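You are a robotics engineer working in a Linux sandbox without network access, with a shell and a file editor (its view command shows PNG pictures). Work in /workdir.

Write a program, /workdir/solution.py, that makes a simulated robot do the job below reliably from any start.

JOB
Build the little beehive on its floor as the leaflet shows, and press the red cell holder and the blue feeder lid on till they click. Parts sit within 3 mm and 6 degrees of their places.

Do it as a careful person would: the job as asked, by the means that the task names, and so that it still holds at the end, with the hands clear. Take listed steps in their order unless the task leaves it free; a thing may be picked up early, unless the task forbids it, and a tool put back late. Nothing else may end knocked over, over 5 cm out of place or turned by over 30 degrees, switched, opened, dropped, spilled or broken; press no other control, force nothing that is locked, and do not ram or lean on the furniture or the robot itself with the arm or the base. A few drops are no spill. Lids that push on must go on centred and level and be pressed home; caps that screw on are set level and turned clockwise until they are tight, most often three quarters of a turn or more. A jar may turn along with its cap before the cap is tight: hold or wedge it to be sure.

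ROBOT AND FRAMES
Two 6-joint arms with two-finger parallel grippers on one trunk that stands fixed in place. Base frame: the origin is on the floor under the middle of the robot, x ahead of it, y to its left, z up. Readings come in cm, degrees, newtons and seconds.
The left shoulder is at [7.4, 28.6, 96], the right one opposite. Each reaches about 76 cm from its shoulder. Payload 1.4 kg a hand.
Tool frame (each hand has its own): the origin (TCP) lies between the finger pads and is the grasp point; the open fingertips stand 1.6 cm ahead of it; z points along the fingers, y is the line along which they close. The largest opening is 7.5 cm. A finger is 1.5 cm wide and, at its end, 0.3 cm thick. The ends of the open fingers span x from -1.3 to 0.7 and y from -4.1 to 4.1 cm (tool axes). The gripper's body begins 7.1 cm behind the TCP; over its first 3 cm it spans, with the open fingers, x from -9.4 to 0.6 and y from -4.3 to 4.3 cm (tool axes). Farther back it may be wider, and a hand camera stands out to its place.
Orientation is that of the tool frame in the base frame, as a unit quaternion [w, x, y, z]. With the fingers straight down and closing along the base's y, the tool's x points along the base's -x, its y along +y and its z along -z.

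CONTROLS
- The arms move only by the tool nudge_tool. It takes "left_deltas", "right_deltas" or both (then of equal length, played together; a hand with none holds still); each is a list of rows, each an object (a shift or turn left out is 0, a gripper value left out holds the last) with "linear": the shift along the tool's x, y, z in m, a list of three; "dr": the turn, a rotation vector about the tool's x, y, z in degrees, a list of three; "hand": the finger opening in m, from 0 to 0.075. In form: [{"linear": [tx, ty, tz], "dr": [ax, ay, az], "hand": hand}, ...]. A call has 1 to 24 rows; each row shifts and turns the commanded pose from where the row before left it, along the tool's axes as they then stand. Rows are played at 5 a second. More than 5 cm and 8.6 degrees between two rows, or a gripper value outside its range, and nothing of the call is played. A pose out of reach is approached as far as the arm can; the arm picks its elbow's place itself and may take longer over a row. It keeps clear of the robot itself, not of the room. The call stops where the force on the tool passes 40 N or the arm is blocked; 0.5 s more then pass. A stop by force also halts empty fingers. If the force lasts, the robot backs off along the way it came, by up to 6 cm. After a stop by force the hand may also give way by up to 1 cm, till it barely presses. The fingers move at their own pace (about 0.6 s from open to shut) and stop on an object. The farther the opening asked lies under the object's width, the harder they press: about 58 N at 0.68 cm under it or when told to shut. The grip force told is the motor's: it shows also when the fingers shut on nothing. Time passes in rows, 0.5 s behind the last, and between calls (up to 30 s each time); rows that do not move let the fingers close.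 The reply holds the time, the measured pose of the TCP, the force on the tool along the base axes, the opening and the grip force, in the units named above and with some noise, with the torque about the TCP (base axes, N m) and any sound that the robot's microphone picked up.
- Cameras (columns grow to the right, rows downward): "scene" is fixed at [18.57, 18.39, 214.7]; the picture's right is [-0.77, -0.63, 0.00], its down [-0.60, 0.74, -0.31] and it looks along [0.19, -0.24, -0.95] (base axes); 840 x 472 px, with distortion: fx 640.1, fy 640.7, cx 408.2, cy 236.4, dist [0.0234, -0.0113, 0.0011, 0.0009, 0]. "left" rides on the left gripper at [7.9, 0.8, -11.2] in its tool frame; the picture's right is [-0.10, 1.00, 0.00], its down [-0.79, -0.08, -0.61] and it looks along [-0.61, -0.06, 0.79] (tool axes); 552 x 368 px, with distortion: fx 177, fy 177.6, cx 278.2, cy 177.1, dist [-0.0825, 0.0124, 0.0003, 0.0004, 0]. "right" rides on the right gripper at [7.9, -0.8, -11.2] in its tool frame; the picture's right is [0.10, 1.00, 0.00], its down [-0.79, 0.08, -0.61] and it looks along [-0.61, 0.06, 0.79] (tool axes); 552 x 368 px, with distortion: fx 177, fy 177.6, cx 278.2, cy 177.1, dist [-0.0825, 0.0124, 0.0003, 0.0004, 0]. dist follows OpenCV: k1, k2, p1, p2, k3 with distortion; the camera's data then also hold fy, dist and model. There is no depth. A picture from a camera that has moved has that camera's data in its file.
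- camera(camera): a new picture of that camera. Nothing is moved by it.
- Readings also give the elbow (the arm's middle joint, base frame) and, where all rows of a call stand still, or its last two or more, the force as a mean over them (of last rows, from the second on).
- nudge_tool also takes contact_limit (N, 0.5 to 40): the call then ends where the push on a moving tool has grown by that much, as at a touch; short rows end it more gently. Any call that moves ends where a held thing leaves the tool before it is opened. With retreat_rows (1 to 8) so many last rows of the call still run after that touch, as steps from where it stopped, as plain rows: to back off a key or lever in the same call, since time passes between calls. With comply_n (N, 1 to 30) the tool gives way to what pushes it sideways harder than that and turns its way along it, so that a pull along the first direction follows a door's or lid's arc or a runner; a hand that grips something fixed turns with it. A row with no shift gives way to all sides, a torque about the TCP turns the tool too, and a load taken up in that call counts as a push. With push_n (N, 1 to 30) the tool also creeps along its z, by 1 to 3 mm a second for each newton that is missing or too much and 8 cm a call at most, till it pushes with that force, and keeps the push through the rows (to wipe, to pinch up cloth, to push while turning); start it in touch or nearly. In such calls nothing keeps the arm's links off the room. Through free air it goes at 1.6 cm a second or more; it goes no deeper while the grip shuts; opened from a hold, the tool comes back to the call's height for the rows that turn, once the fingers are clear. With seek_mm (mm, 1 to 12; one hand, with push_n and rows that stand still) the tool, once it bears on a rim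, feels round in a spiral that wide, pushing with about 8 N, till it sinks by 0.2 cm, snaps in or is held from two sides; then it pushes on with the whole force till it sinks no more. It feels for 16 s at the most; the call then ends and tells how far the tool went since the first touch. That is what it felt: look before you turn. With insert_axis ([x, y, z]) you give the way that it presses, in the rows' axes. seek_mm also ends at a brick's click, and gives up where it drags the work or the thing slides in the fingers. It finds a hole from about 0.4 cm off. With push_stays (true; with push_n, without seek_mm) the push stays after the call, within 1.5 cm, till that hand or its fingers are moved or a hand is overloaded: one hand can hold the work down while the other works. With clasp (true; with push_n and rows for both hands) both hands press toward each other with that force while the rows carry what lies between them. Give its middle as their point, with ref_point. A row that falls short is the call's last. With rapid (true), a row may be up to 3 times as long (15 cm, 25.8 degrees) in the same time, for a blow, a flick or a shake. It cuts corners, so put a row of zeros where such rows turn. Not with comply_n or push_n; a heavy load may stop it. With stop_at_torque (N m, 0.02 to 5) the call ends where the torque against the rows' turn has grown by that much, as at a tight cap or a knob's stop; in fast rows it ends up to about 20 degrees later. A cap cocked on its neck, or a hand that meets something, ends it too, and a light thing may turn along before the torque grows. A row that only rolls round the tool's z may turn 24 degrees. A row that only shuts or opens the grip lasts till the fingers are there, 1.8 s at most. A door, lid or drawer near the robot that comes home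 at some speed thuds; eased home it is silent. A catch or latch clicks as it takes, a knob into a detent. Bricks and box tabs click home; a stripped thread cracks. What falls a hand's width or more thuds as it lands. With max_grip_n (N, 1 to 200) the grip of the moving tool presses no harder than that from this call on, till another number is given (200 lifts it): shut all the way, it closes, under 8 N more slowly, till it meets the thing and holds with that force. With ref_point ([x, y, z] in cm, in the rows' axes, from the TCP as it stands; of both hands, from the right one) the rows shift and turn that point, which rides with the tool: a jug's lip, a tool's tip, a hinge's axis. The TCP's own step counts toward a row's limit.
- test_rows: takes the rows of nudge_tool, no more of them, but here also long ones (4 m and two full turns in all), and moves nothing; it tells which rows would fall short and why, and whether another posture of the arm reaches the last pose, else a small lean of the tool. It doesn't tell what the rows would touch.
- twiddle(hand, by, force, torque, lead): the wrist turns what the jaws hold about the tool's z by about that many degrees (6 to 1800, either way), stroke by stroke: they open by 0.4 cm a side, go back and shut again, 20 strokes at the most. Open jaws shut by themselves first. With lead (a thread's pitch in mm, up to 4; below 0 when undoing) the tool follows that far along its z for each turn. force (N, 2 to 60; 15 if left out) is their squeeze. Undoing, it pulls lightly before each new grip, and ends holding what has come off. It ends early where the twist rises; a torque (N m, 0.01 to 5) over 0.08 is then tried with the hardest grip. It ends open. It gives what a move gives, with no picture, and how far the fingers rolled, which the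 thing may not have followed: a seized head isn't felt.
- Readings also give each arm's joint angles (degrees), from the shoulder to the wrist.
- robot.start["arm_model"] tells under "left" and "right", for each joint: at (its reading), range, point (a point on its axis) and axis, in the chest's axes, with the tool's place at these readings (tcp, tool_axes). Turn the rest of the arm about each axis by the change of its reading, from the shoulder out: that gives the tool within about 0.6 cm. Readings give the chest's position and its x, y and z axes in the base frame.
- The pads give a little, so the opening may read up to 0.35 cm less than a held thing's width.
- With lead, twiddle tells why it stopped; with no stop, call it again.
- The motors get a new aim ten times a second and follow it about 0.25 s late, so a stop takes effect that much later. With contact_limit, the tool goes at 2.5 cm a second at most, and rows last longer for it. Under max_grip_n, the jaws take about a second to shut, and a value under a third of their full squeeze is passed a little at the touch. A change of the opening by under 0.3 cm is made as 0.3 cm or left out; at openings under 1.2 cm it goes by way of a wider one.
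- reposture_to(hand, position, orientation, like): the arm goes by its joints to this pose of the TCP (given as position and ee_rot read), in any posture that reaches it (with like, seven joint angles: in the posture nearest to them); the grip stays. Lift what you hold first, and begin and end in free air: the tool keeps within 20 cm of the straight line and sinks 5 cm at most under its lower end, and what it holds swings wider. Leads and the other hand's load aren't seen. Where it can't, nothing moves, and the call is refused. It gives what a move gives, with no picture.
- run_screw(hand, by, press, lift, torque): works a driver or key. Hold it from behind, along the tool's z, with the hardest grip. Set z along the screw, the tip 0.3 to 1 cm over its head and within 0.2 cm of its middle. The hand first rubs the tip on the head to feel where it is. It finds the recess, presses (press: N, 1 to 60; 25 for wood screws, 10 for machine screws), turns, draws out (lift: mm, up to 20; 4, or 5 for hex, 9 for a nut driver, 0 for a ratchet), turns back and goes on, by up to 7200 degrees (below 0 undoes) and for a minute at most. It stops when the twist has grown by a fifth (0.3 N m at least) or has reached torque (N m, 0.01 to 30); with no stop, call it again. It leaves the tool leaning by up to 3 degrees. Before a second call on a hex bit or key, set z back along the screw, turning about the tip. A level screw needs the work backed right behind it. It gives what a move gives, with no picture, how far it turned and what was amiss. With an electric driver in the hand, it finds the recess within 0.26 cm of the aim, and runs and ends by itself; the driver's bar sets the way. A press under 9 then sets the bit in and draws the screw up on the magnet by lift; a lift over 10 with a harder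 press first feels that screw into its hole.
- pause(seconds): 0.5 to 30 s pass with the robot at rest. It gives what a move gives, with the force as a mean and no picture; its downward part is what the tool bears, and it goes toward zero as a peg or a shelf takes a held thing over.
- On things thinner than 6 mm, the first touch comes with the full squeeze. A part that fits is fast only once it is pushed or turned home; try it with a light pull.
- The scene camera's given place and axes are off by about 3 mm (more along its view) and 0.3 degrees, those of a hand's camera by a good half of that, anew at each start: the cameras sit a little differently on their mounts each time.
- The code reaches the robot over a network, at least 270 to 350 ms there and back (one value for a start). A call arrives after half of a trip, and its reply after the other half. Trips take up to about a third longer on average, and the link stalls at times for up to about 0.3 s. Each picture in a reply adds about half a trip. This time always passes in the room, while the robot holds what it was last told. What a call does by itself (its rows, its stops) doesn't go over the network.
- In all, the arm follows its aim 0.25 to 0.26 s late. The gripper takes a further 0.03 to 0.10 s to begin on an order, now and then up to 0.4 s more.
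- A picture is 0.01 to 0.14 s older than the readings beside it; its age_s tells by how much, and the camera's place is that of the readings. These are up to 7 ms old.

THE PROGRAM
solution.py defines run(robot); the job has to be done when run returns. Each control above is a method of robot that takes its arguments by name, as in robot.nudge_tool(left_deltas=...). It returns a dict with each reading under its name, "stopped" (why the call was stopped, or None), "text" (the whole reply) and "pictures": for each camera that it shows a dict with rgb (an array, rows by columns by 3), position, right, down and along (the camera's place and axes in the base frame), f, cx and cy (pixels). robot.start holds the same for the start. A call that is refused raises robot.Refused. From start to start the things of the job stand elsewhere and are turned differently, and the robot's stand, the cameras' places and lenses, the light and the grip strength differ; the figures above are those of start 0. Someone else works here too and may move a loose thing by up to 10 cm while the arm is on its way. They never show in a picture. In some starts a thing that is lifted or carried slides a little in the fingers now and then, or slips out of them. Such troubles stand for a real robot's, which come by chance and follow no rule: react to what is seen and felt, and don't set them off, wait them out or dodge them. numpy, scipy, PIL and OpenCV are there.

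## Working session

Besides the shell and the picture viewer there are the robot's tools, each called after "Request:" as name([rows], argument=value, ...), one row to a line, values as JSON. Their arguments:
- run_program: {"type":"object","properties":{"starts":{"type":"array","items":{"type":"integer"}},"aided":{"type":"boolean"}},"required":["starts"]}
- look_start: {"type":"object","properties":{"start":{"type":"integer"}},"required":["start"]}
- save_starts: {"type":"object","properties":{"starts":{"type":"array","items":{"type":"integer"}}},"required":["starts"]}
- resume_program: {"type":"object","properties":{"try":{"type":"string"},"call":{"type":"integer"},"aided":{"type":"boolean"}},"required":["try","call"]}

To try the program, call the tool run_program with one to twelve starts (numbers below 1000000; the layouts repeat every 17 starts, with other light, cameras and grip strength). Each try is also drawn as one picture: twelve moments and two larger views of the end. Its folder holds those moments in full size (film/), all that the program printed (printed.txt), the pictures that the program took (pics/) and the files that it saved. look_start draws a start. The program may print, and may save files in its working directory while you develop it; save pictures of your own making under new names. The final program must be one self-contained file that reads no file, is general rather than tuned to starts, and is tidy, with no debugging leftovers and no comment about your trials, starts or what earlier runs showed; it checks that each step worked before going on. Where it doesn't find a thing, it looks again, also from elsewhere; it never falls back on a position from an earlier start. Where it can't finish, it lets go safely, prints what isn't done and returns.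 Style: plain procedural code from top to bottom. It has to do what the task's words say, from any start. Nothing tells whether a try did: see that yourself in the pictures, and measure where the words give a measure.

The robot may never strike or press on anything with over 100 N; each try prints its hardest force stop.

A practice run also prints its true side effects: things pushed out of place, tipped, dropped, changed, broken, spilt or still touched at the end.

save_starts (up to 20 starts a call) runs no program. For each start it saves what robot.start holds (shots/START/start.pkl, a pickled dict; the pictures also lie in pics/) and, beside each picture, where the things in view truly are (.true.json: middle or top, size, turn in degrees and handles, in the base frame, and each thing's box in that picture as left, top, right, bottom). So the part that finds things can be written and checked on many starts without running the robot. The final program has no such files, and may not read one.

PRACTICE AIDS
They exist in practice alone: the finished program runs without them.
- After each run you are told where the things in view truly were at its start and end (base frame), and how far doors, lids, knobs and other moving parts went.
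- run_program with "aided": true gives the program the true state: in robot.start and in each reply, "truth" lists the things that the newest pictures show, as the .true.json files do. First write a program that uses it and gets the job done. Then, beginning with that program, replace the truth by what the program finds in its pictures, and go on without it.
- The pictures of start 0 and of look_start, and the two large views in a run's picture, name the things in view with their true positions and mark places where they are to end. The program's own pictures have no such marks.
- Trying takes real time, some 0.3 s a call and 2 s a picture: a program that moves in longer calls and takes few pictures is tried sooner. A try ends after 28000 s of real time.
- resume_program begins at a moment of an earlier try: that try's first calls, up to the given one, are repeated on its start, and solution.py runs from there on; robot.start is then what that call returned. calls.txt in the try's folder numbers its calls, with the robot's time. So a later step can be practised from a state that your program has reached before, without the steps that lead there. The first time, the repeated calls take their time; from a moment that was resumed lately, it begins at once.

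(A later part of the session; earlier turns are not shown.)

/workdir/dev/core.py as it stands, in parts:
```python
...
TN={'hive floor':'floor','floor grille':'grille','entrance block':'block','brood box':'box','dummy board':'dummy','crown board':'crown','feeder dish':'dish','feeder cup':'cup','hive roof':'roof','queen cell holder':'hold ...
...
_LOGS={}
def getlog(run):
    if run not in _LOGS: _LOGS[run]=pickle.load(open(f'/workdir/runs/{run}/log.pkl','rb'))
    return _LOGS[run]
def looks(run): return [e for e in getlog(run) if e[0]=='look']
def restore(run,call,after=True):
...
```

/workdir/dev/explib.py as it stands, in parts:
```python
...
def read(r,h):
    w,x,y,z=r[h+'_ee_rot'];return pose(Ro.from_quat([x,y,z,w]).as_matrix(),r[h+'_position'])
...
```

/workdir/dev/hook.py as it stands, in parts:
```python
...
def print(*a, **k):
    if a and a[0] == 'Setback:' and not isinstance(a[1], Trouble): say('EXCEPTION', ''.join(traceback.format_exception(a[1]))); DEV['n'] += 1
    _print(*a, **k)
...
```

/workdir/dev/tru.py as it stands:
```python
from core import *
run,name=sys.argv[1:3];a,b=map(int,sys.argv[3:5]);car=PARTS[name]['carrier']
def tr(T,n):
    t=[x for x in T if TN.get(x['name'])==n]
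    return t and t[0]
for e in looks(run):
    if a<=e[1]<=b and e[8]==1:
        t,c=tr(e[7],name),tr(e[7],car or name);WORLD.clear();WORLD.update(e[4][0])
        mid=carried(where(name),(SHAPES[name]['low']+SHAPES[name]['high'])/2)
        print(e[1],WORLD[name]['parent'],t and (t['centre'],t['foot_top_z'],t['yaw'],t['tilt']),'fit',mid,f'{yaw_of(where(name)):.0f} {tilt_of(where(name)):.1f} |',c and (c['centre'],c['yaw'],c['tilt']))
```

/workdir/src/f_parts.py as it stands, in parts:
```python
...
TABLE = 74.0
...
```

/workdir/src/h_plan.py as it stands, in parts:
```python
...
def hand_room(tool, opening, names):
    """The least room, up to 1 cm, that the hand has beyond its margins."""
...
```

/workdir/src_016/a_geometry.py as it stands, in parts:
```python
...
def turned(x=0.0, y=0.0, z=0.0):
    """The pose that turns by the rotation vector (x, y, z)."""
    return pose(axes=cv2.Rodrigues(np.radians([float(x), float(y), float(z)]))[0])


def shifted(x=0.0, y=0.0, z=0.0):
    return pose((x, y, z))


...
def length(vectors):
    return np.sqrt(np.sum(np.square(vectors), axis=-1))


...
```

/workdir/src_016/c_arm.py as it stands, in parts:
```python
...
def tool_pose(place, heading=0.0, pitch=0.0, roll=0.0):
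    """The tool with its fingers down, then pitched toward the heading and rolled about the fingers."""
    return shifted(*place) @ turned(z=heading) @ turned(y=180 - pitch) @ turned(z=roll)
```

```bash
cd /workdir/dev && export OMP_NUM_THREADS=1 OPENBLAS_NUM_THREADS=1; cat > d22.py <<'EOF'
from core import *
import os,core,re
for run in sorted(os.listdir('/workdir/runs')):
    f=f'/workdir/runs/{run}/trace.txt'
    if run[:3]<'011' or not os.path.exists(f): continue
    tx=open(f).read()
    for m in re.finditer(r'\[(\d+) (\d+)s\] TROUBLE the (.*) slipped',tx):
        c,name=int(m[1]),m[3];st=re.findall(r'\[(\d+) (\d+)s\] STOPPED nudge_tool stopped in row (\d+) \((\w+) hand',tx[:m.start()])[-1];h=st[3]
        L=getlog(run);calls={e[1]:e[3] for e in L if e[0]=='call'}
        g=re.findall(r'\[(\d+) (\d+)s\] grip '+h+' 0 ',tx[:m.start()])[-1]
        p0=np.array(calls[int(g[0])][h+'_position']);p1=np.array(calls[int(st[0])][h+'_position'])
        aft=[e for e in looks(run) if e[1]>c]
        t=[x for x in aft[0][7] if TN.get(x['name'])==name or x['name']=='comb frame' and name.startswith('frame')] if aft else []
        t=min(t,key=lambda x:length(np.array(x['centre'])-p1)) if t else None
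        print(run,name,'dt',int(st[1])-int(g[1]),'row',st[2],'moved',(p1-p0).round(1),'->',t and (np.round(np.array(t['centre'])-p1,1).tolist(),t['centre'][2],t['tilt']))
    core._LOGS.clear()
EOF
python d22.py; awk -F'[][ ]' '$2>=380 && $2<=410' ../runs/017_start34/trace.txt | grep -v -e creep -e BOLD| sed 's/| floor[^|]*//; s/| box[^|]*//' | cut -c1-170;  awk -F'[][ ]' '$2>=590 && $2<=610' ../runs/017_start45/trace.txt | grep -v -e creep -e BOLD| sed 's/| floor[^|]*//; s/| crown[^|]*//' | cut -c1-170; python tru.py 017_start45 holder 590 620
```

```text
012_start13 frame 1 dt 7 row 9 moved [ 0.3 -0.1  7. ] -> ([0.3, -0.6, -11.2], 79.0, 0)
012_start6 crown dt 12 row 7 moved [-4.2 -0.5 17.1] -> ([-0.6, 1.3, -18.3], 75.2, 0)
014_start11 frame 2 dt 4 row 7 moved [-0.  -0.   3.8] -> ([0.3, 0.6, -8.7], 79.0, 0)
014_start3 crown dt 2 row 7 moved [ 0.3 -0.   3.2] -> ([1.0, 0.0, -4.4], 75.2, 0)
015_start1 holder dt 4 row 8 moved [-0.   0.   3.8] -> ([-0.5, -0.5, -5.1], 75.7, 12)
016_start11 grille dt 14 row 7 moved [14.4 35.7  6.1] -> ([-0.5, 0.2, -7.9], 74.8, 0)
017_start35 holder dt 8 row 8 moved [-0.2 -5.2 11.4] -> ([-5.0, 7.0, -11.9], 75.4, 94)
017_start35 frame 4 dt 2 row 6 moved [-0.   0.   1.3] -> ([0.7, -0.2, -4.8], 79.0, 0)
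017_start39 frame 1 dt 2 row 5 moved [ 0.2 -0.   1.5] -> ([-0.2, 0.2, -5.8], 79.0, 0)
017_start39 frame 4 dt 3 row 6 moved [0.  0.  1.2] -> ([0.0, -0.1, -5.6], 79.0, 0)
017_start39 crown dt 2 row 9 moved [0.  0.1 3.3] -> ([0.3, -0.2, -5.7], 75.2, 0)
017_start39 roof dt 9 row 12 moved [-10.7   1.7  21.3] -> ([6.7, 1.5, -26.0], 77.9, 0)
017_start45 roof dt 183 row 13 moved [-14.6  -0.2  23.4] -> ([11.2, 9.8, -27.6], 77.9, 180)
[380 766s] poised frame 3 miss 1.241 h 0.45
[382 766s] look 0.9s all 0.70 l:0.03,0.1 r:0.04,0.1 | frame 3 n121 s0.78 c0.80 e0.77 d0.04,0.1 MISS [-0.15 -0.07  1.49 -0.29  0.42  0.47] 
[383 771s] poised frame 3 miss 0.490 h 0.50
[385 771s] look 1.0s all 0.71 l:0.04,0.1 r:0.04,0.1 | frame 3 n123 s0.77 c0.84 e0.77 d0.02,0.2 MISS [-0.13 -0.07  1.51 -0.19  0.22 -0.19] 
[388 775s] look 0.8s all 0.72 l:0.03,0.1 r:0.03,0.0 | frame 3 n101 s0.84 c0.81 e0.83 d0.13,0.6 MISS [-0.08 -0.2   0.77 -0.66 -0.55 -0.18] 
[388 775s] === pass_rim frame 3 None
[392 784s] grip right 2.9 2.9 0.0
[396 789s] look 0.9s all 0.74 l:0.05,0.0 r:0.08,0.1 | frame 3 n154 s0.94 c0.95 e0.92 d0.20,1.0 MISS [-0.06  0.04  0.35 -1.64  0.13  0.11]
[396 789s] TROUBLE the frame 3 doesn't sit right
[397 793s] bear 0 [0.5, 0.5, -0.3] [42.08  7.02 99.11]
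[398 794s] bear 0 [-1.2, -0.4, -0.8] [ 42.37 -10.7   91.18]
[400 800s] travel left [ 15. -32. 110.  78.   0.   0.] err [ 0.37 -0.93 -0.31 -0.47  0.33  0.69]
[402 806s] travel right [-15. -32. 110.  78.   0.   0.] err [ 1.2  -0.52 -0.49 -0.07  0.4   0.6 ]
[405 806s] look 1.8s all 0.81 l:0.32,1.2 r:0.30,0.9
[405 806s] plan frame 3 ('right', '3.5 pitch 38 open 2.6 0')
[407 816s] travel right [ 18.  23.  95.  47. -37. -69.] err [ 0.07 -0.49  0.33  0.06  0.89  0.49]
[408 816s] look 0.5s all 0.71 r:0.63,0.8 | frame 3 n106 s0.92 c0.96 e0.90 d0.10,0.6 MISS [-0.08  0.13  0.38 -1.91  0.57  0.33]
[590 1187s] look 0.8s all 0.88 l:0.01,0.0 r:0.05,0.2 | holder n91 s0.74 c0.62 e0.73 d0.03,0.1 MISS [ 0.15 -0.06  1.27 -1.27  0.01 -0.  ] 
[593 1191s] look 0.9s all 0.90 l:0.02,0.1 r:0.05,0.0 | holder n69 s0.75 c0.71 e0.75 d0.03,0.1 MISS [ 0.15  0.06  0.43 -0.89  1.19 -0.  ] 
[593 1191s] === pass_rim holder None
[596 1199s] bear 9 [1.8, 1.2, 7.8] [ 46.07 -20.87  89.08]
[597 1201s] bear 15 [2.0, 0.8, 11.2] [ 46.01 -20.83  88.82]
[598 1202s] bear 20 [1.8, -0.6, 19.4] [ 45.96 -20.8   88.64]
[599 1204s] bear 25 [1.9, -1.3, 23.3] [ 45.72 -20.78  88.42]
[600 1206s] bear 29 [1.2, 1.4, 26.4] [ 45.58 -20.78  88.  ]
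[601 1207s] bear 32 [1.4, -0.8, 31.7] [ 45.59 -20.74  87.85]
[602 1208s] bear 35 [0.7, 0.1, 34.0] [ 45.52 -20.72  87.77]
[602 1208s] === press_home right None
[603 1213s] bear 0 [-2.0, -0.9, 5.2] [ 46.1  -20.82  88.98]
[604 1215s] grip right 4.1 4.15 0.0
[608 1220s] look 1.0s all 0.93 l:0.00,0.1 r:0.08,0.1 | holder n141 s0.94 c0.80 e0.92 d0.22,2.2 MISS [ 0.02  0.01  0.3  -0.55  0.93 -0.  ]
[608 1220s] TROUBLE the holder doesn't sit right
[609 1223s] bear 0 [0.7, 0.3, 0.6] [41.19 -3.89 96.11]
[610 1224s] bear 0 [-0.8, 0.0, -0.8] [ 46.14 -20.82  93.45]
590 right ([46.6, -20.5, 88.6], [87.5, 89.6], -45.0, 2) fit [ 46.55 -20.57  88.54] 29 1.6 | ([46.6, -15.7, 87.2], -91.0, 0)
593 right ([46.5, -20.5, 87.7], [86.6, 88.8], -45.0, 3) fit [ 46.43 -20.55  87.7 ] 29 1.7 | ([46.6, -15.8, 87.2], -91.0, 0)
608 crown ([46.5, -20.5, 87.5], [86.5, 88.5], -45.0, 1) fit [ 46.35 -20.61  87.57] 29 1.3 | ([46.5, -15.7, 87.2], -91.0, 0)
618 crown ([46.5, -20.5, 87.5], [86.5, 88.5], -45.0, 1) fit [ 46.33 -20.62  87.57] 29 1.3 | ([46.5, -15.7, 87.2], -91.0, 0)
```

```bash
cd /workdir && ls -l --time-style=full-iso solution.py runs/017_*/trace.txt runs/017_*/film.png | awk '{print $7, $9}'; for s in 34 41; do awk '{print $NF}' runs/017_start$s/calls.txt | sort | uniq -c | sort -rn | head -5; done; head -5 runs/017_start34/calls.txt; cat src/c_arm.py | sed -n 1,74p
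```

```text
00:00:00.000000000 runs/017_start34/film.png
04:48:43.924012200 runs/017_start34/trace.txt
00:00:00.000000000 runs/017_start35/film.png
05:19:17.015507393 runs/017_start35/trace.txt
00:00:00.000000000 runs/017_start39/film.png
05:17:37.700136692 runs/017_start39/trace.txt
00:00:00.000000000 runs/017_start41/film.png
04:47:24.575426729 runs/017_start41/trace.txt
00:00:00.000000000 runs/017_start45/film.png
04:51:20.307436672 runs/017_start45/trace.txt
03:53:28.563290240 solution.py
    504 nudge_tool
    316 camera
     63 test_rows
    471 nudge_tool
    314 camera
     78 test_rows
1 0.2 s test_rows
2 4.5 s nudge_tool
3 4.9 s test_rows
4 7.7 s nudge_tool
5 8.1 s camera


# --------------------------------------------------------------------------------------------------------------- arms
# Joint angles are counted here as: swing, shoulder, elbow, wrist pitch, wrist yaw, roll; the same way on both arms.

HANDS = ("left", "right")
ARM_FOOT = {"left": np.array([6.0, 30.0, 96.0]), "right": np.array([6.0, -30.0, 96.0])}
LINKS = np.array([[0, 0, 0], [2, 0, 0], [0, 0, 26.4], [-6, 0, 24.5], [0, 0, 7.4], [0, 0, 0], [4.4, 0, 16.63]])
JOINT_AXES = np.eye(3)[[2, 1, 1, 1, 0, 2]]
JOINT_LOW = np.array([-140.0, -88.0, 14.0, -88.0, -88.0, -118.0])
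JOINT_HIGH = np.array([140.0, 118.0, 175.0, 88.0, 88.0, 118.0])


def joint_frames(hand, joints):
    """The frames of the six joints and, last, of the tool."""
    frames = [pose(ARM_FOOT[hand])]
    for link, axis, angle in zip(LINKS, JOINT_AXES, joints):
        frames.append(frames[-1] @ shifted(*link) @ turned(*axis * angle))
    return frames[1:] + [frames[-1] @ shifted(*LINKS[6])]


def tool_at(hand, joints):
    return joint_frames(hand, joints)[6]


def joints_for(hand, tools):
    """The joint angles for one tool pose or a stack of them; out of reach, the elbow's angle falls under its range."""
    axes = tools[..., :3, :3]
    wrist = tools[..., :3, 3] - axes @ LINKS[6] - ARM_FOOT[hand]
    swing = np.arctan2(wrist[..., 1], wrist[..., 0])
    cos, sin = np.cos(swing)[..., None], np.sin(swing)[..., None]
    outward, sideways = cos * axes[..., 0, :] + sin * axes[..., 1, :], cos * axes[..., 1, :] - sin * axes[..., 0, :]
    pitch = np.arctan2(outward[..., 2], axes[..., 2, 2]) % (2 * np.pi)
    out = length(wrist[..., :2]) - LINKS[1, 0] - LINKS[4, 2] * np.sin(pitch)
    up = wrist[..., 2] - LINKS[4, 2] * np.cos(pitch)
    upper, fore = length(LINKS[2:4])
    cos_bend = (out ** 2 + up ** 2 - upper ** 2 - fore ** 2) / (2 * upper * fore)
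    bend = np.arccos(np.clip(cos_bend, -1, 1)) - np.maximum(cos_bend - 1, 0)
    shoulder = np.arctan2(out, up) - np.arctan2(fore * np.sin(bend), upper + fore * np.cos(bend))
    elbow = bend - np.arctan2(LINKS[3, 0], LINKS[3, 2])
    yaw, roll = np.arcsin(np.clip(-sideways[..., 2], -1, 1)), np.arctan2(sideways[..., 0], sideways[..., 1])
    return np.degrees(np.stack([swing, shoulder, elbow, pitch - shoulder - elbow, yaw, roll], axis=-1))


def jacobian(hand, joints):
    """The tool's shift and turn, in the base's axes, for a degree of each joint."""
    frames = joint_frames(hand, joints)
    axes = np.array([frame[:3, :3] @ axis for frame, axis in zip(frames, JOINT_AXES)])
    levers = frames[6][:3, 3] - np.array([frame[:3, 3] for frame in frames[:6]])
    return np.vstack([np.radians(np.cross(axes, levers)).T, axes.T])


def read_tool(reply, hand):
    return pose(reply[hand + "_position"], Rotation.from_quat(np.roll(reply[hand + "_ee_rot"], -1)).as_matrix())


def read_joints(reply, hand):
    """The joint angles, from their own coarse readings and the finer reading of the tool's position."""
    side = 1 if hand == "right" else -1
    joints = (np.delete(reply[hand + "_joint angles"], 2) - [0, 0, 0, 0, 90, 0]) * [side, 1, 1, 1, side, side]
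    chest = pose(reply["chest position"], np.transpose(reply["chest axes"])) @ shifted(z=-ARM_FOOT[hand][2])
    missing = into(chest, np.array(reply[hand + "_position"])) - tool_at(hand, joints)[:3, 3]
    rates = jacobian(hand, joints)[:3]
    return joints + rates.T @ np.linalg.solve(rates @ rates.T + 0.03 * np.eye(3), missing)


def row_between(first, second):
    step = step_between(first, second)
    return {"linear": (step[:3] / 100).tolist(), "dr": step[3:].tolist()}


def tool_pose(place, heading=0.0, pitch=0.0, roll=0.0):
    """The tool with its fingers down, then pitched toward the heading and rolled about the fingers."""
    return shifted(*place) @ turned(z=heading) @ turned(y=180 - pitch) @ turned(z=roll)
```

```bash
cd /workdir/dev && export OMP_NUM_THREADS=1 OPENBLAS_NUM_THREADS=1; awk -F'[][ ]' '$2>=986 && $2<=1010' ../runs/017_start39/trace.txt | grep -v -e creep -e BOLD -e look| cut -c1-150; awk -F'[][ ]' '$2>=796 && $2<=812' ../runs/017_start35/trace.txt | grep -v -e creep -e BOLD | cut -c1-150 | head -12; cat > d23.py <<'EOF'
from core import *
V,e=restore('017_start34',748)
for n,z in (('holder',1.05),('cup',0.7),('block',0.4),('dish',1.3)):
    for h in (z,z+.3,z+.6):
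        ok=[];ok2=[]
        for p in np.arange(-60,61,2.5):
            g=tool_pose((0,0,h+0.5*abs(np.sin(np.radians(p)))),0,p)@shifted(-.15,0,-1.6)
            if hand_room(shifted(z=TABLE)@g,4,[])>-.15: ok.append(p)
            for sg in (1,-1):
                R=turned(y=90*sg);r={'holder':1.36,'cup':1.22,'block':.6,'dish':3}[n]
                if hand_room(shifted(z=TABLE+r)@R@g,4,[])>-.15: ok2.append(p)
        print(n,h,min(ok),max(ok),'side',[p for p in ok2 if p<0][-1:],[p for p in ok2 if p>0][:1])
EOF
python d23.py
```

```text
[988 2030s] poised roof miss 2.742 h 1.16
[990 2030s] TROUBLE the crown isn't where it was expected
[991 2036s] bear 0 [-2.7, -1.0, 0.5] [44.74  9.27 93.16]
[992 2037s] bear 0 [-1.2, -1.0, -3.6] [ 37.54 -10.2   96.2 ]
[996 2047s] travel left [ 15. -32. 110.  78.   0.   0.] err [ 0.71 -0.23 -0.43 -0.43  0.79  0.7 ]
[998 2053s] TEXT the right upper arm leant on something, up to 9 N
[999 2054s] travel right [-15. -32. 110.  78.   0.   0.] err [ 1.2   0.23 -1.26 -1.01  0.1   1.1 ]
[1004 2065s] TEXT the right upper arm leant on something, up to 5 N
[1005 2067s] travel right [38. 14. 83. 70. 24. 68.] err [-0.17 -0.13  0.16  0.53 -0.6  -0.4 ]
[1007 2073s] travel left [-23.  18.  95.  47.  62.  74.] err [-0.02 -0.11  0.09  0.67 -1.09  0.02]
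[796 1580s] look 0.9s all 0.83 l:0.09,0.1 r:0.02,0.1 | floor n260 s0.87 c0.53 e0.84 d0.01,0.0 | crown n591 s0.79 c0.40 e0.81 d0.02,0.1 | dish n654 s0.
[796 1580s] === build_in dish None
[796 1580s] plan cup ('right', '11.6 pitch 7 open 3.5000000000000004 0')
[798 1590s] travel right [-2. 68. 39. 84. -6. 48.] err [-0.41 -1.32  0.41 -0.45 -0.59 -0.37]
[799 1590s] look 0.3s all 0.82 r:0.71,0.4 | cup n85 s0.95 c0.97 e0.92 d0.11,0.0
[799 1590s] plan cup None
[799 1590s] TROUBLE no hand can take the cup
[800 1593s] bear 0 [-1.2, 0.4, -0.3] [39.77 -2.64 93.37]
[801 1594s] bear 0 [1.2, -0.5, 0.1] [ 50.1  -26.    82.28]
[804 1602s] travel left [ 15. -32. 110.  78.   0.   0.] err [ 0.25  0.9  -2.6   0.41 -0.15  1.01]
[806 1608s] travel right [-15. -32. 110.  78.   0.   0.] err [ 0.11 -0.61  0.03  0.24 -0.11  0.4 ]
[809 1608s] look 1.6s all 0.88 l:0.31,0.7 r:0.62,0.6
holder 1.05 -42.5 50.0 side [np.float64(-40.0)] [np.float64(47.5)]
holder 1.35 -42.5 52.5 side [np.float64(-40.0)] [np.float64(47.5)]
holder 1.65 -45.0 52.5 side [np.float64(-40.0)] [np.float64(47.5)]
cup 0.7 -40.0 50.0 side [np.float64(-40.0)] [np.float64(50.0)]
cup 1.0 -42.5 50.0 side [np.float64(-40.0)] [np.float64(50.0)]
cup 1.2999999999999998 -42.5 52.5 side [np.float64(-40.0)] [np.float64(50.0)]
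block 0.4 -37.5 47.5 side [np.float64(-42.5)] [np.float64(52.5)]
block 0.7 -40.0 50.0 side [np.float64(-42.5)] [np.float64(52.5)]
block 1.0 -42.5 50.0 side [np.float64(-42.5)] [np.float64(52.5)]
dish 1.3 -42.5 52.5 side [np.float64(-32.5)] [np.float64(40.0)]
dish 1.6 -45.0 52.5 side [np.float64(-32.5)] [np.float64(40.0)]
dish 1.9 -45.0 52.5 side [np.float64(-32.5)] [np.float64(40.0)]
```

```bash
cd /workdir && ls && wc -l src/* && cat mk.sh && cat src/a_geometry.py src/b_shapes.py src/c_arm.py
```

```text
bak
bak_014
dev
mk.sh
pics
runs
shots
solution.py
src
src_016
start0
tab.py
v
    79 src/a_geometry.py
   111 src/b_shapes.py
    74 src/c_arm.py
   110 src/d_world.py
   148 src/e_fit.py
   106 src/f_parts.py
   225 src/g_find.py
   427 src/h_plan.py
   245 src/i_move.py
   197 src/j_look.py
   312 src/k_job.py
  2034 total
#!/bin/bash
cd /workdir; if [ "$1" = final ]; then cat src/*.py > solution.py; else cat src/*.py dev/hook.py $1 > solution.py; fi; python -c "import ast;ast.parse(open('solution.py').read())"; wc -l solution.py
"""Builds the little beehive as its leaflet shows.

Every part has a shape model whose edges are fitted to the cameras' pictures. The fits tell where the parts are, where
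the hands truly are and how a part sits in the fingers; the hands are steered by them. Lengths are in cm, angles in
degrees, poses are 4 x 4 matrices, and a part's origin is the middle of its underside.
"""
import itertools

import cv2
import numpy as np
from scipy.ndimage import binary_fill_holes
from scipy.spatial import ConvexHull
from scipy.spatial.transform import Rotation

# ---------------------------------------------------------------------------------------------------------- geometry

UP = np.array([0.0, 0.0, 1.0])


def pose(place=(0, 0, 0), axes=np.eye(3)):
    out = np.eye(4)
    out[:3, :3], out[:3, 3] = axes, place
    return out


def turned(x=0.0, y=0.0, z=0.0):
    """The pose that turns by the rotation vector (x, y, z)."""
    return pose(axes=cv2.Rodrigues(np.radians([float(x), float(y), float(z)]))[0])


def shifted(x=0.0, y=0.0, z=0.0):
    return pose((x, y, z))


def stepped(step):
    """The pose of a step: three shifts and a rotation vector."""
    return shifted(*step[:3]) @ turned(*step[3:])


def inverse(frame):
    return pose(-frame[:3, :3].T @ frame[:3, 3], frame[:3, :3].T)


def step_between(first, second):
    """The step, in the first pose's axes, that leads to the second."""
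    change = inverse(first) @ second
    return np.r_[change[:3, 3], Rotation.from_matrix(change[:3, :3]).as_rotvec(degrees=True)]


def between(first, second, share):
    return first @ stepped(step_between(first, second) * share)


def carried(frame, points):
    return points @ frame[:3, :3].T + frame[:3, 3]


def into(frame, points):
    return (points - frame[:3, 3]) @ frame[:3, :3]


def length(vectors):
    return np.sqrt(np.sum(np.square(vectors), axis=-1))


def unit(vectors):
    return vectors / (length(vectors)[..., None] + 1e-12)


def yaw_of(frame):
    return np.degrees(np.arctan2(frame[1, 0] - frame[0, 1], frame[0, 0] + frame[1, 1]))


def tilt_of(frame):
    return np.degrees(np.arccos(np.clip(frame[2, 2], -1, 1)))


def wrapped(angle, period=360.0):
    return (angle + period / 2) % period - period / 2


# ------------------------------------------------------------------------------------------------------------ shapes
# A box is (x from, x to, y from, y to, z from, z to); a tube is (x, y, inner radius, outer radius, z from, z to).

def mirrored(box, axes):
    """The box and its mirror images in x, y or both."""
    boxes = [tuple(box)]
    if "x" in axes:
        boxes += [(-b[1], -b[0]) + b[2:] for b in boxes]
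    if "y" in axes:
        boxes += [b[:2] + (-b[3], -b[2]) + b[4:] for b in boxes]
    return boxes


def depth_outside(shape, points):
    """How far the points lie outside the shape; below zero inside."""
    depth = np.full(len(points), np.inf)
    for box in shape["boxes"]:
        over = np.maximum(box[0::2] - points, points - box[1::2])
        depth = np.minimum(depth, length(np.maximum(over, 0)) + np.minimum(over.max(axis=1), 0))
    for x, y, inner, outer, low, high in shape["tubes"]:
        radius = np.hypot(points[:, 0] - x, points[:, 1] - y)
        across = np.maximum(radius - outer, inner - radius) if inner else radius - outer
        over = np.c_[across, np.maximum(low - points[:, 2], points[:, 2] - high)]
        depth = np.minimum(depth, length(np.maximum(over, 0)) + np.minimum(over.max(axis=1), 0))
    return depth


def circle(x, y, radius, z, spacing):
    angles = np.linspace(0, 2 * np.pi, max(12, int(2 * np.pi * radius / spacing)), endpoint=False)
    outward = np.c_[np.cos(angles), np.sin(angles), 0 * angles]
    return np.array([x, y, z]) + radius * outward, np.cross(UP, outward), outward


def make_shape(boxes=(), tubes=(), holes=(), spacing=0.3):
    """A shape with points along its creases. Holes (x, y, radius, z) only add their rims."""
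    shape = {"boxes": np.array(boxes, float).reshape(-1, 6), "tubes": np.array(tubes, float).reshape(-1, 6)}
    lines = []
    for box, axis, i, j in itertools.product(shape["boxes"], range(3), (0, 1), (0, 1)):
        first, second = (axis + 1) % 3, (axis + 2) % 3
        low, high = box[2 * axis:2 * axis + 2]
        count = max(1, int((high - low) / spacing))
        points = np.zeros((count, 3))
        points[:, axis] = low + (np.arange(count) + 0.5) * (high - low) / count
        points[:, first], points[:, second] = box[2 * first + i], box[2 * second + j]
        lines.append([points] + [np.tile(np.eye(3)[k], (count, 1)) for k in (axis, first)])
    for x, y, inner, outer, low, high in shape["tubes"]:
        lines += [circle(x, y, radius, z, spacing / 2) for radius in (inner, outer) if radius for z in (low, high)]
    points, along, across = (np.vstack(column) for column in zip(*lines))
    third = np.cross(along, across)
    filled = sum(depth_outside(shape, points + 0.02 * (i * across + j * third)) < 0 for i in (-1, 1) for j in (-1, 1))
    keep = np.flatnonzero(filled % 2 == 1)
    keep = keep[np.unique(np.round(np.c_[points, along][keep], 2), axis=0, return_index=True)[1]]
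    rims = [circle(*hole, spacing / 2) for hole in holes]
    shape["points"] = np.vstack([points[keep]] + [rim[0] for rim in rims])
    shape["along"] = np.vstack([along[keep]] + [rim[1] for rim in rims])
    shape["low"], shape["high"] = shape["points"].min(axis=0), shape["points"].max(axis=0)
    return shape


def outline_of(shape, eye):
    """Points on the shape's edges as seen from eye, with the edges' directions."""
    points, along = [shape["points"]], [shape["along"]]
    for x, y, _, radius, low, high in shape["tubes"]:
        bearing = np.arctan2(eye[1] - y, eye[0] - x)
        spread = np.arccos(radius / max(np.hypot(eye[0] - x, eye[1] - y), radius))
        heights = np.arange(low + 0.1, high - 0.05, 0.15)
        for angle in (bearing - spread, bearing + spread):
            points.append(np.array([x + radius * np.cos(angle), y + radius * np.sin(angle), 0]) + np.outer(heights, UP))
            along.append(np.tile(UP, (len(heights), 1)))
    return np.vstack(points), np.vstack(along)


def slab(eye, rays, low, high):
    """Where the rays enter and leave the space between low and high, as shares of their length."""
    first, second = (low - eye) / rays, (high - eye) / rays
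    return np.minimum(first, second), np.maximum(first, second)


def within_radius(eye, rays, radius):
    """Where the rays enter and leave an upright cylinder round the origin."""
    square, cross = np.sum(rays[:, :2] ** 2, axis=1), rays[:, :2] @ eye[:2]
    root = cross ** 2 - square * (eye[:2] @ eye[:2] - radius ** 2)
    half = np.where(root > 0, np.sqrt(np.abs(root)), -1e9)
    return (-cross - half) / square, (-cross + half) / square


def first_hit(shape, eye, points, grown=0.0):
    """The share of the way from eye to each point at which the shape, grown a little, is met; inf for none."""
    rays = points - eye
    rays = np.where(np.abs(rays) < 1e-9, 1e-9, rays)
    hit = np.full(len(points), np.inf)
    enter, leave = slab(eye, rays, shape["low"] - abs(grown), shape["high"] + abs(grown))
    near = np.flatnonzero(enter.max(axis=1) < leave.min(axis=1))
    rays = rays[near]
    spans = []
    for box in shape["boxes"]:
        enter, leave = slab(eye, rays, box[0::2] - grown, box[1::2] + grown)
        spans.append((enter.max(axis=1), leave.min(axis=1)))
    for x, y, inner, outer, low, high in shape["tubes"]:
        top, bottom = slab(eye[2], rays[:, 2], low - grown, high + grown)
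        enter, leave = within_radius(eye - (x, y, 0), rays, outer + grown)
        enter, leave = np.maximum(enter, top), np.minimum(leave, bottom)
        if inner:
            hollow_from, hollow_to = within_radius(eye - (x, y, 0), rays, inner - grown)
            enter = np.where((hollow_from < enter) & (enter < hollow_to), hollow_to, enter)
        spans.append((enter, leave))
    for enter, leave in spans:
        hit[near] = np.minimum(hit[near], np.where((enter < leave) & (enter > 0), enter, np.inf))
    return hit


# --------------------------------------------------------------------------------------------------------------- arms
# Joint angles are counted here as: swing, shoulder, elbow, wrist pitch, wrist yaw, roll; the same way on both arms.

HANDS = ("left", "right")
ARM_FOOT = {"left": np.array([6.0, 30.0, 96.0]), "right": np.array([6.0, -30.0, 96.0])}
LINKS = np.array([[0, 0, 0], [2, 0, 0], [0, 0, 26.4], [-6, 0, 24.5], [0, 0, 7.4], [0, 0, 0], [4.4, 0, 16.63]])
JOINT_AXES = np.eye(3)[[2, 1, 1, 1, 0, 2]]
JOINT_LOW = np.array([-140.0, -88.0, 14.0, -88.0, -88.0, -118.0])
JOINT_HIGH = np.array([140.0, 118.0, 175.0, 88.0, 88.0, 118.0])


def joint_frames(hand, joints):
    """The frames of the six joints and, last, of the tool."""
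    frames = [pose(ARM_FOOT[hand])]
    for link, axis, angle in zip(LINKS, JOINT_AXES, joints):
        frames.append(frames[-1] @ shifted(*link) @ turned(*axis * angle))
    return frames[1:] + [frames[-1] @ shifted(*LINKS[6])]


def tool_at(hand, joints):
    return joint_frames(hand, joints)[6]


def joints_for(hand, tools):
    """The joint angles for one tool pose or a stack of them; out of reach, the elbow's angle falls under its range."""
    axes = tools[..., :3, :3]
    wrist = tools[..., :3, 3] - axes @ LINKS[6] - ARM_FOOT[hand]
    swing = np.arctan2(wrist[..., 1], wrist[..., 0])
    cos, sin = np.cos(swing)[..., None], np.sin(swing)[..., None]
    outward, sideways = cos * axes[..., 0, :] + sin * axes[..., 1, :], cos * axes[..., 1, :] - sin * axes[..., 0, :]
    pitch = np.arctan2(outward[..., 2], axes[..., 2, 2]) % (2 * np.pi)
    out = length(wrist[..., :2]) - LINKS[1, 0] - LINKS[4, 2] * np.sin(pitch)
    up = wrist[..., 2] - LINKS[4, 2] * np.cos(pitch)
    upper, fore = length(LINKS[2:4])
    cos_bend = (out ** 2 + up ** 2 - upper ** 2 - fore ** 2) / (2 * upper * fore)
    bend = np.arccos(np.clip(cos_bend, -1, 1)) - np.maximum(cos_bend - 1, 0)
    shoulder = np.arctan2(out, up) - np.arctan2(fore * np.sin(bend), upper + fore * np.cos(bend))
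    elbow = bend - np.arctan2(LINKS[3, 0], LINKS[3, 2])
    yaw, roll = np.arcsin(np.clip(-sideways[..., 2], -1, 1)), np.arctan2(sideways[..., 0], sideways[..., 1])
    return np.degrees(np.stack([swing, shoulder, elbow, pitch - shoulder - elbow, yaw, roll], axis=-1))


def jacobian(hand, joints):
    """The tool's shift and turn, in the base's axes, for a degree of each joint."""
    frames = joint_frames(hand, joints)
    axes = np.array([frame[:3, :3] @ axis for frame, axis in zip(frames, JOINT_AXES)])
    levers = frames[6][:3, 3] - np.array([frame[:3, 3] for frame in frames[:6]])
    return np.vstack([np.radians(np.cross(axes, levers)).T, axes.T])


def read_tool(reply, hand):
    return pose(reply[hand + "_position"], Rotation.from_quat(np.roll(reply[hand + "_ee_rot"], -1)).as_matrix())


def read_joints(reply, hand):
    """The joint angles, from their own coarse readings and the finer reading of the tool's position."""
    side = 1 if hand == "right" else -1
    joints = (np.delete(reply[hand + "_joint angles"], 2) - [0, 0, 0, 0, 90, 0]) * [side, 1, 1, 1, side, side]
    chest = pose(reply["chest position"], np.transpose(reply["chest axes"])) @ shifted(z=-ARM_FOOT[hand][2])
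    missing = into(chest, np.array(reply[hand + "_position"])) - tool_at(hand, joints)[:3, 3]
    rates = jacobian(hand, joints)[:3]
    return joints + rates.T @ np.linalg.solve(rates @ rates.T + 0.03 * np.eye(3), missing)


def row_between(first, second):
    step = step_between(first, second)
    return {"linear": (step[:3] / 100).tolist(), "dr": step[3:].tolist()}


def tool_pose(place, heading=0.0, pitch=0.0, roll=0.0):
    """The tool with its fingers down, then pitched toward the heading and rolled about the fingers."""
    return shifted(*place) @ turned(z=heading) @ turned(y=180 - pitch) @ turned(z=roll)
```

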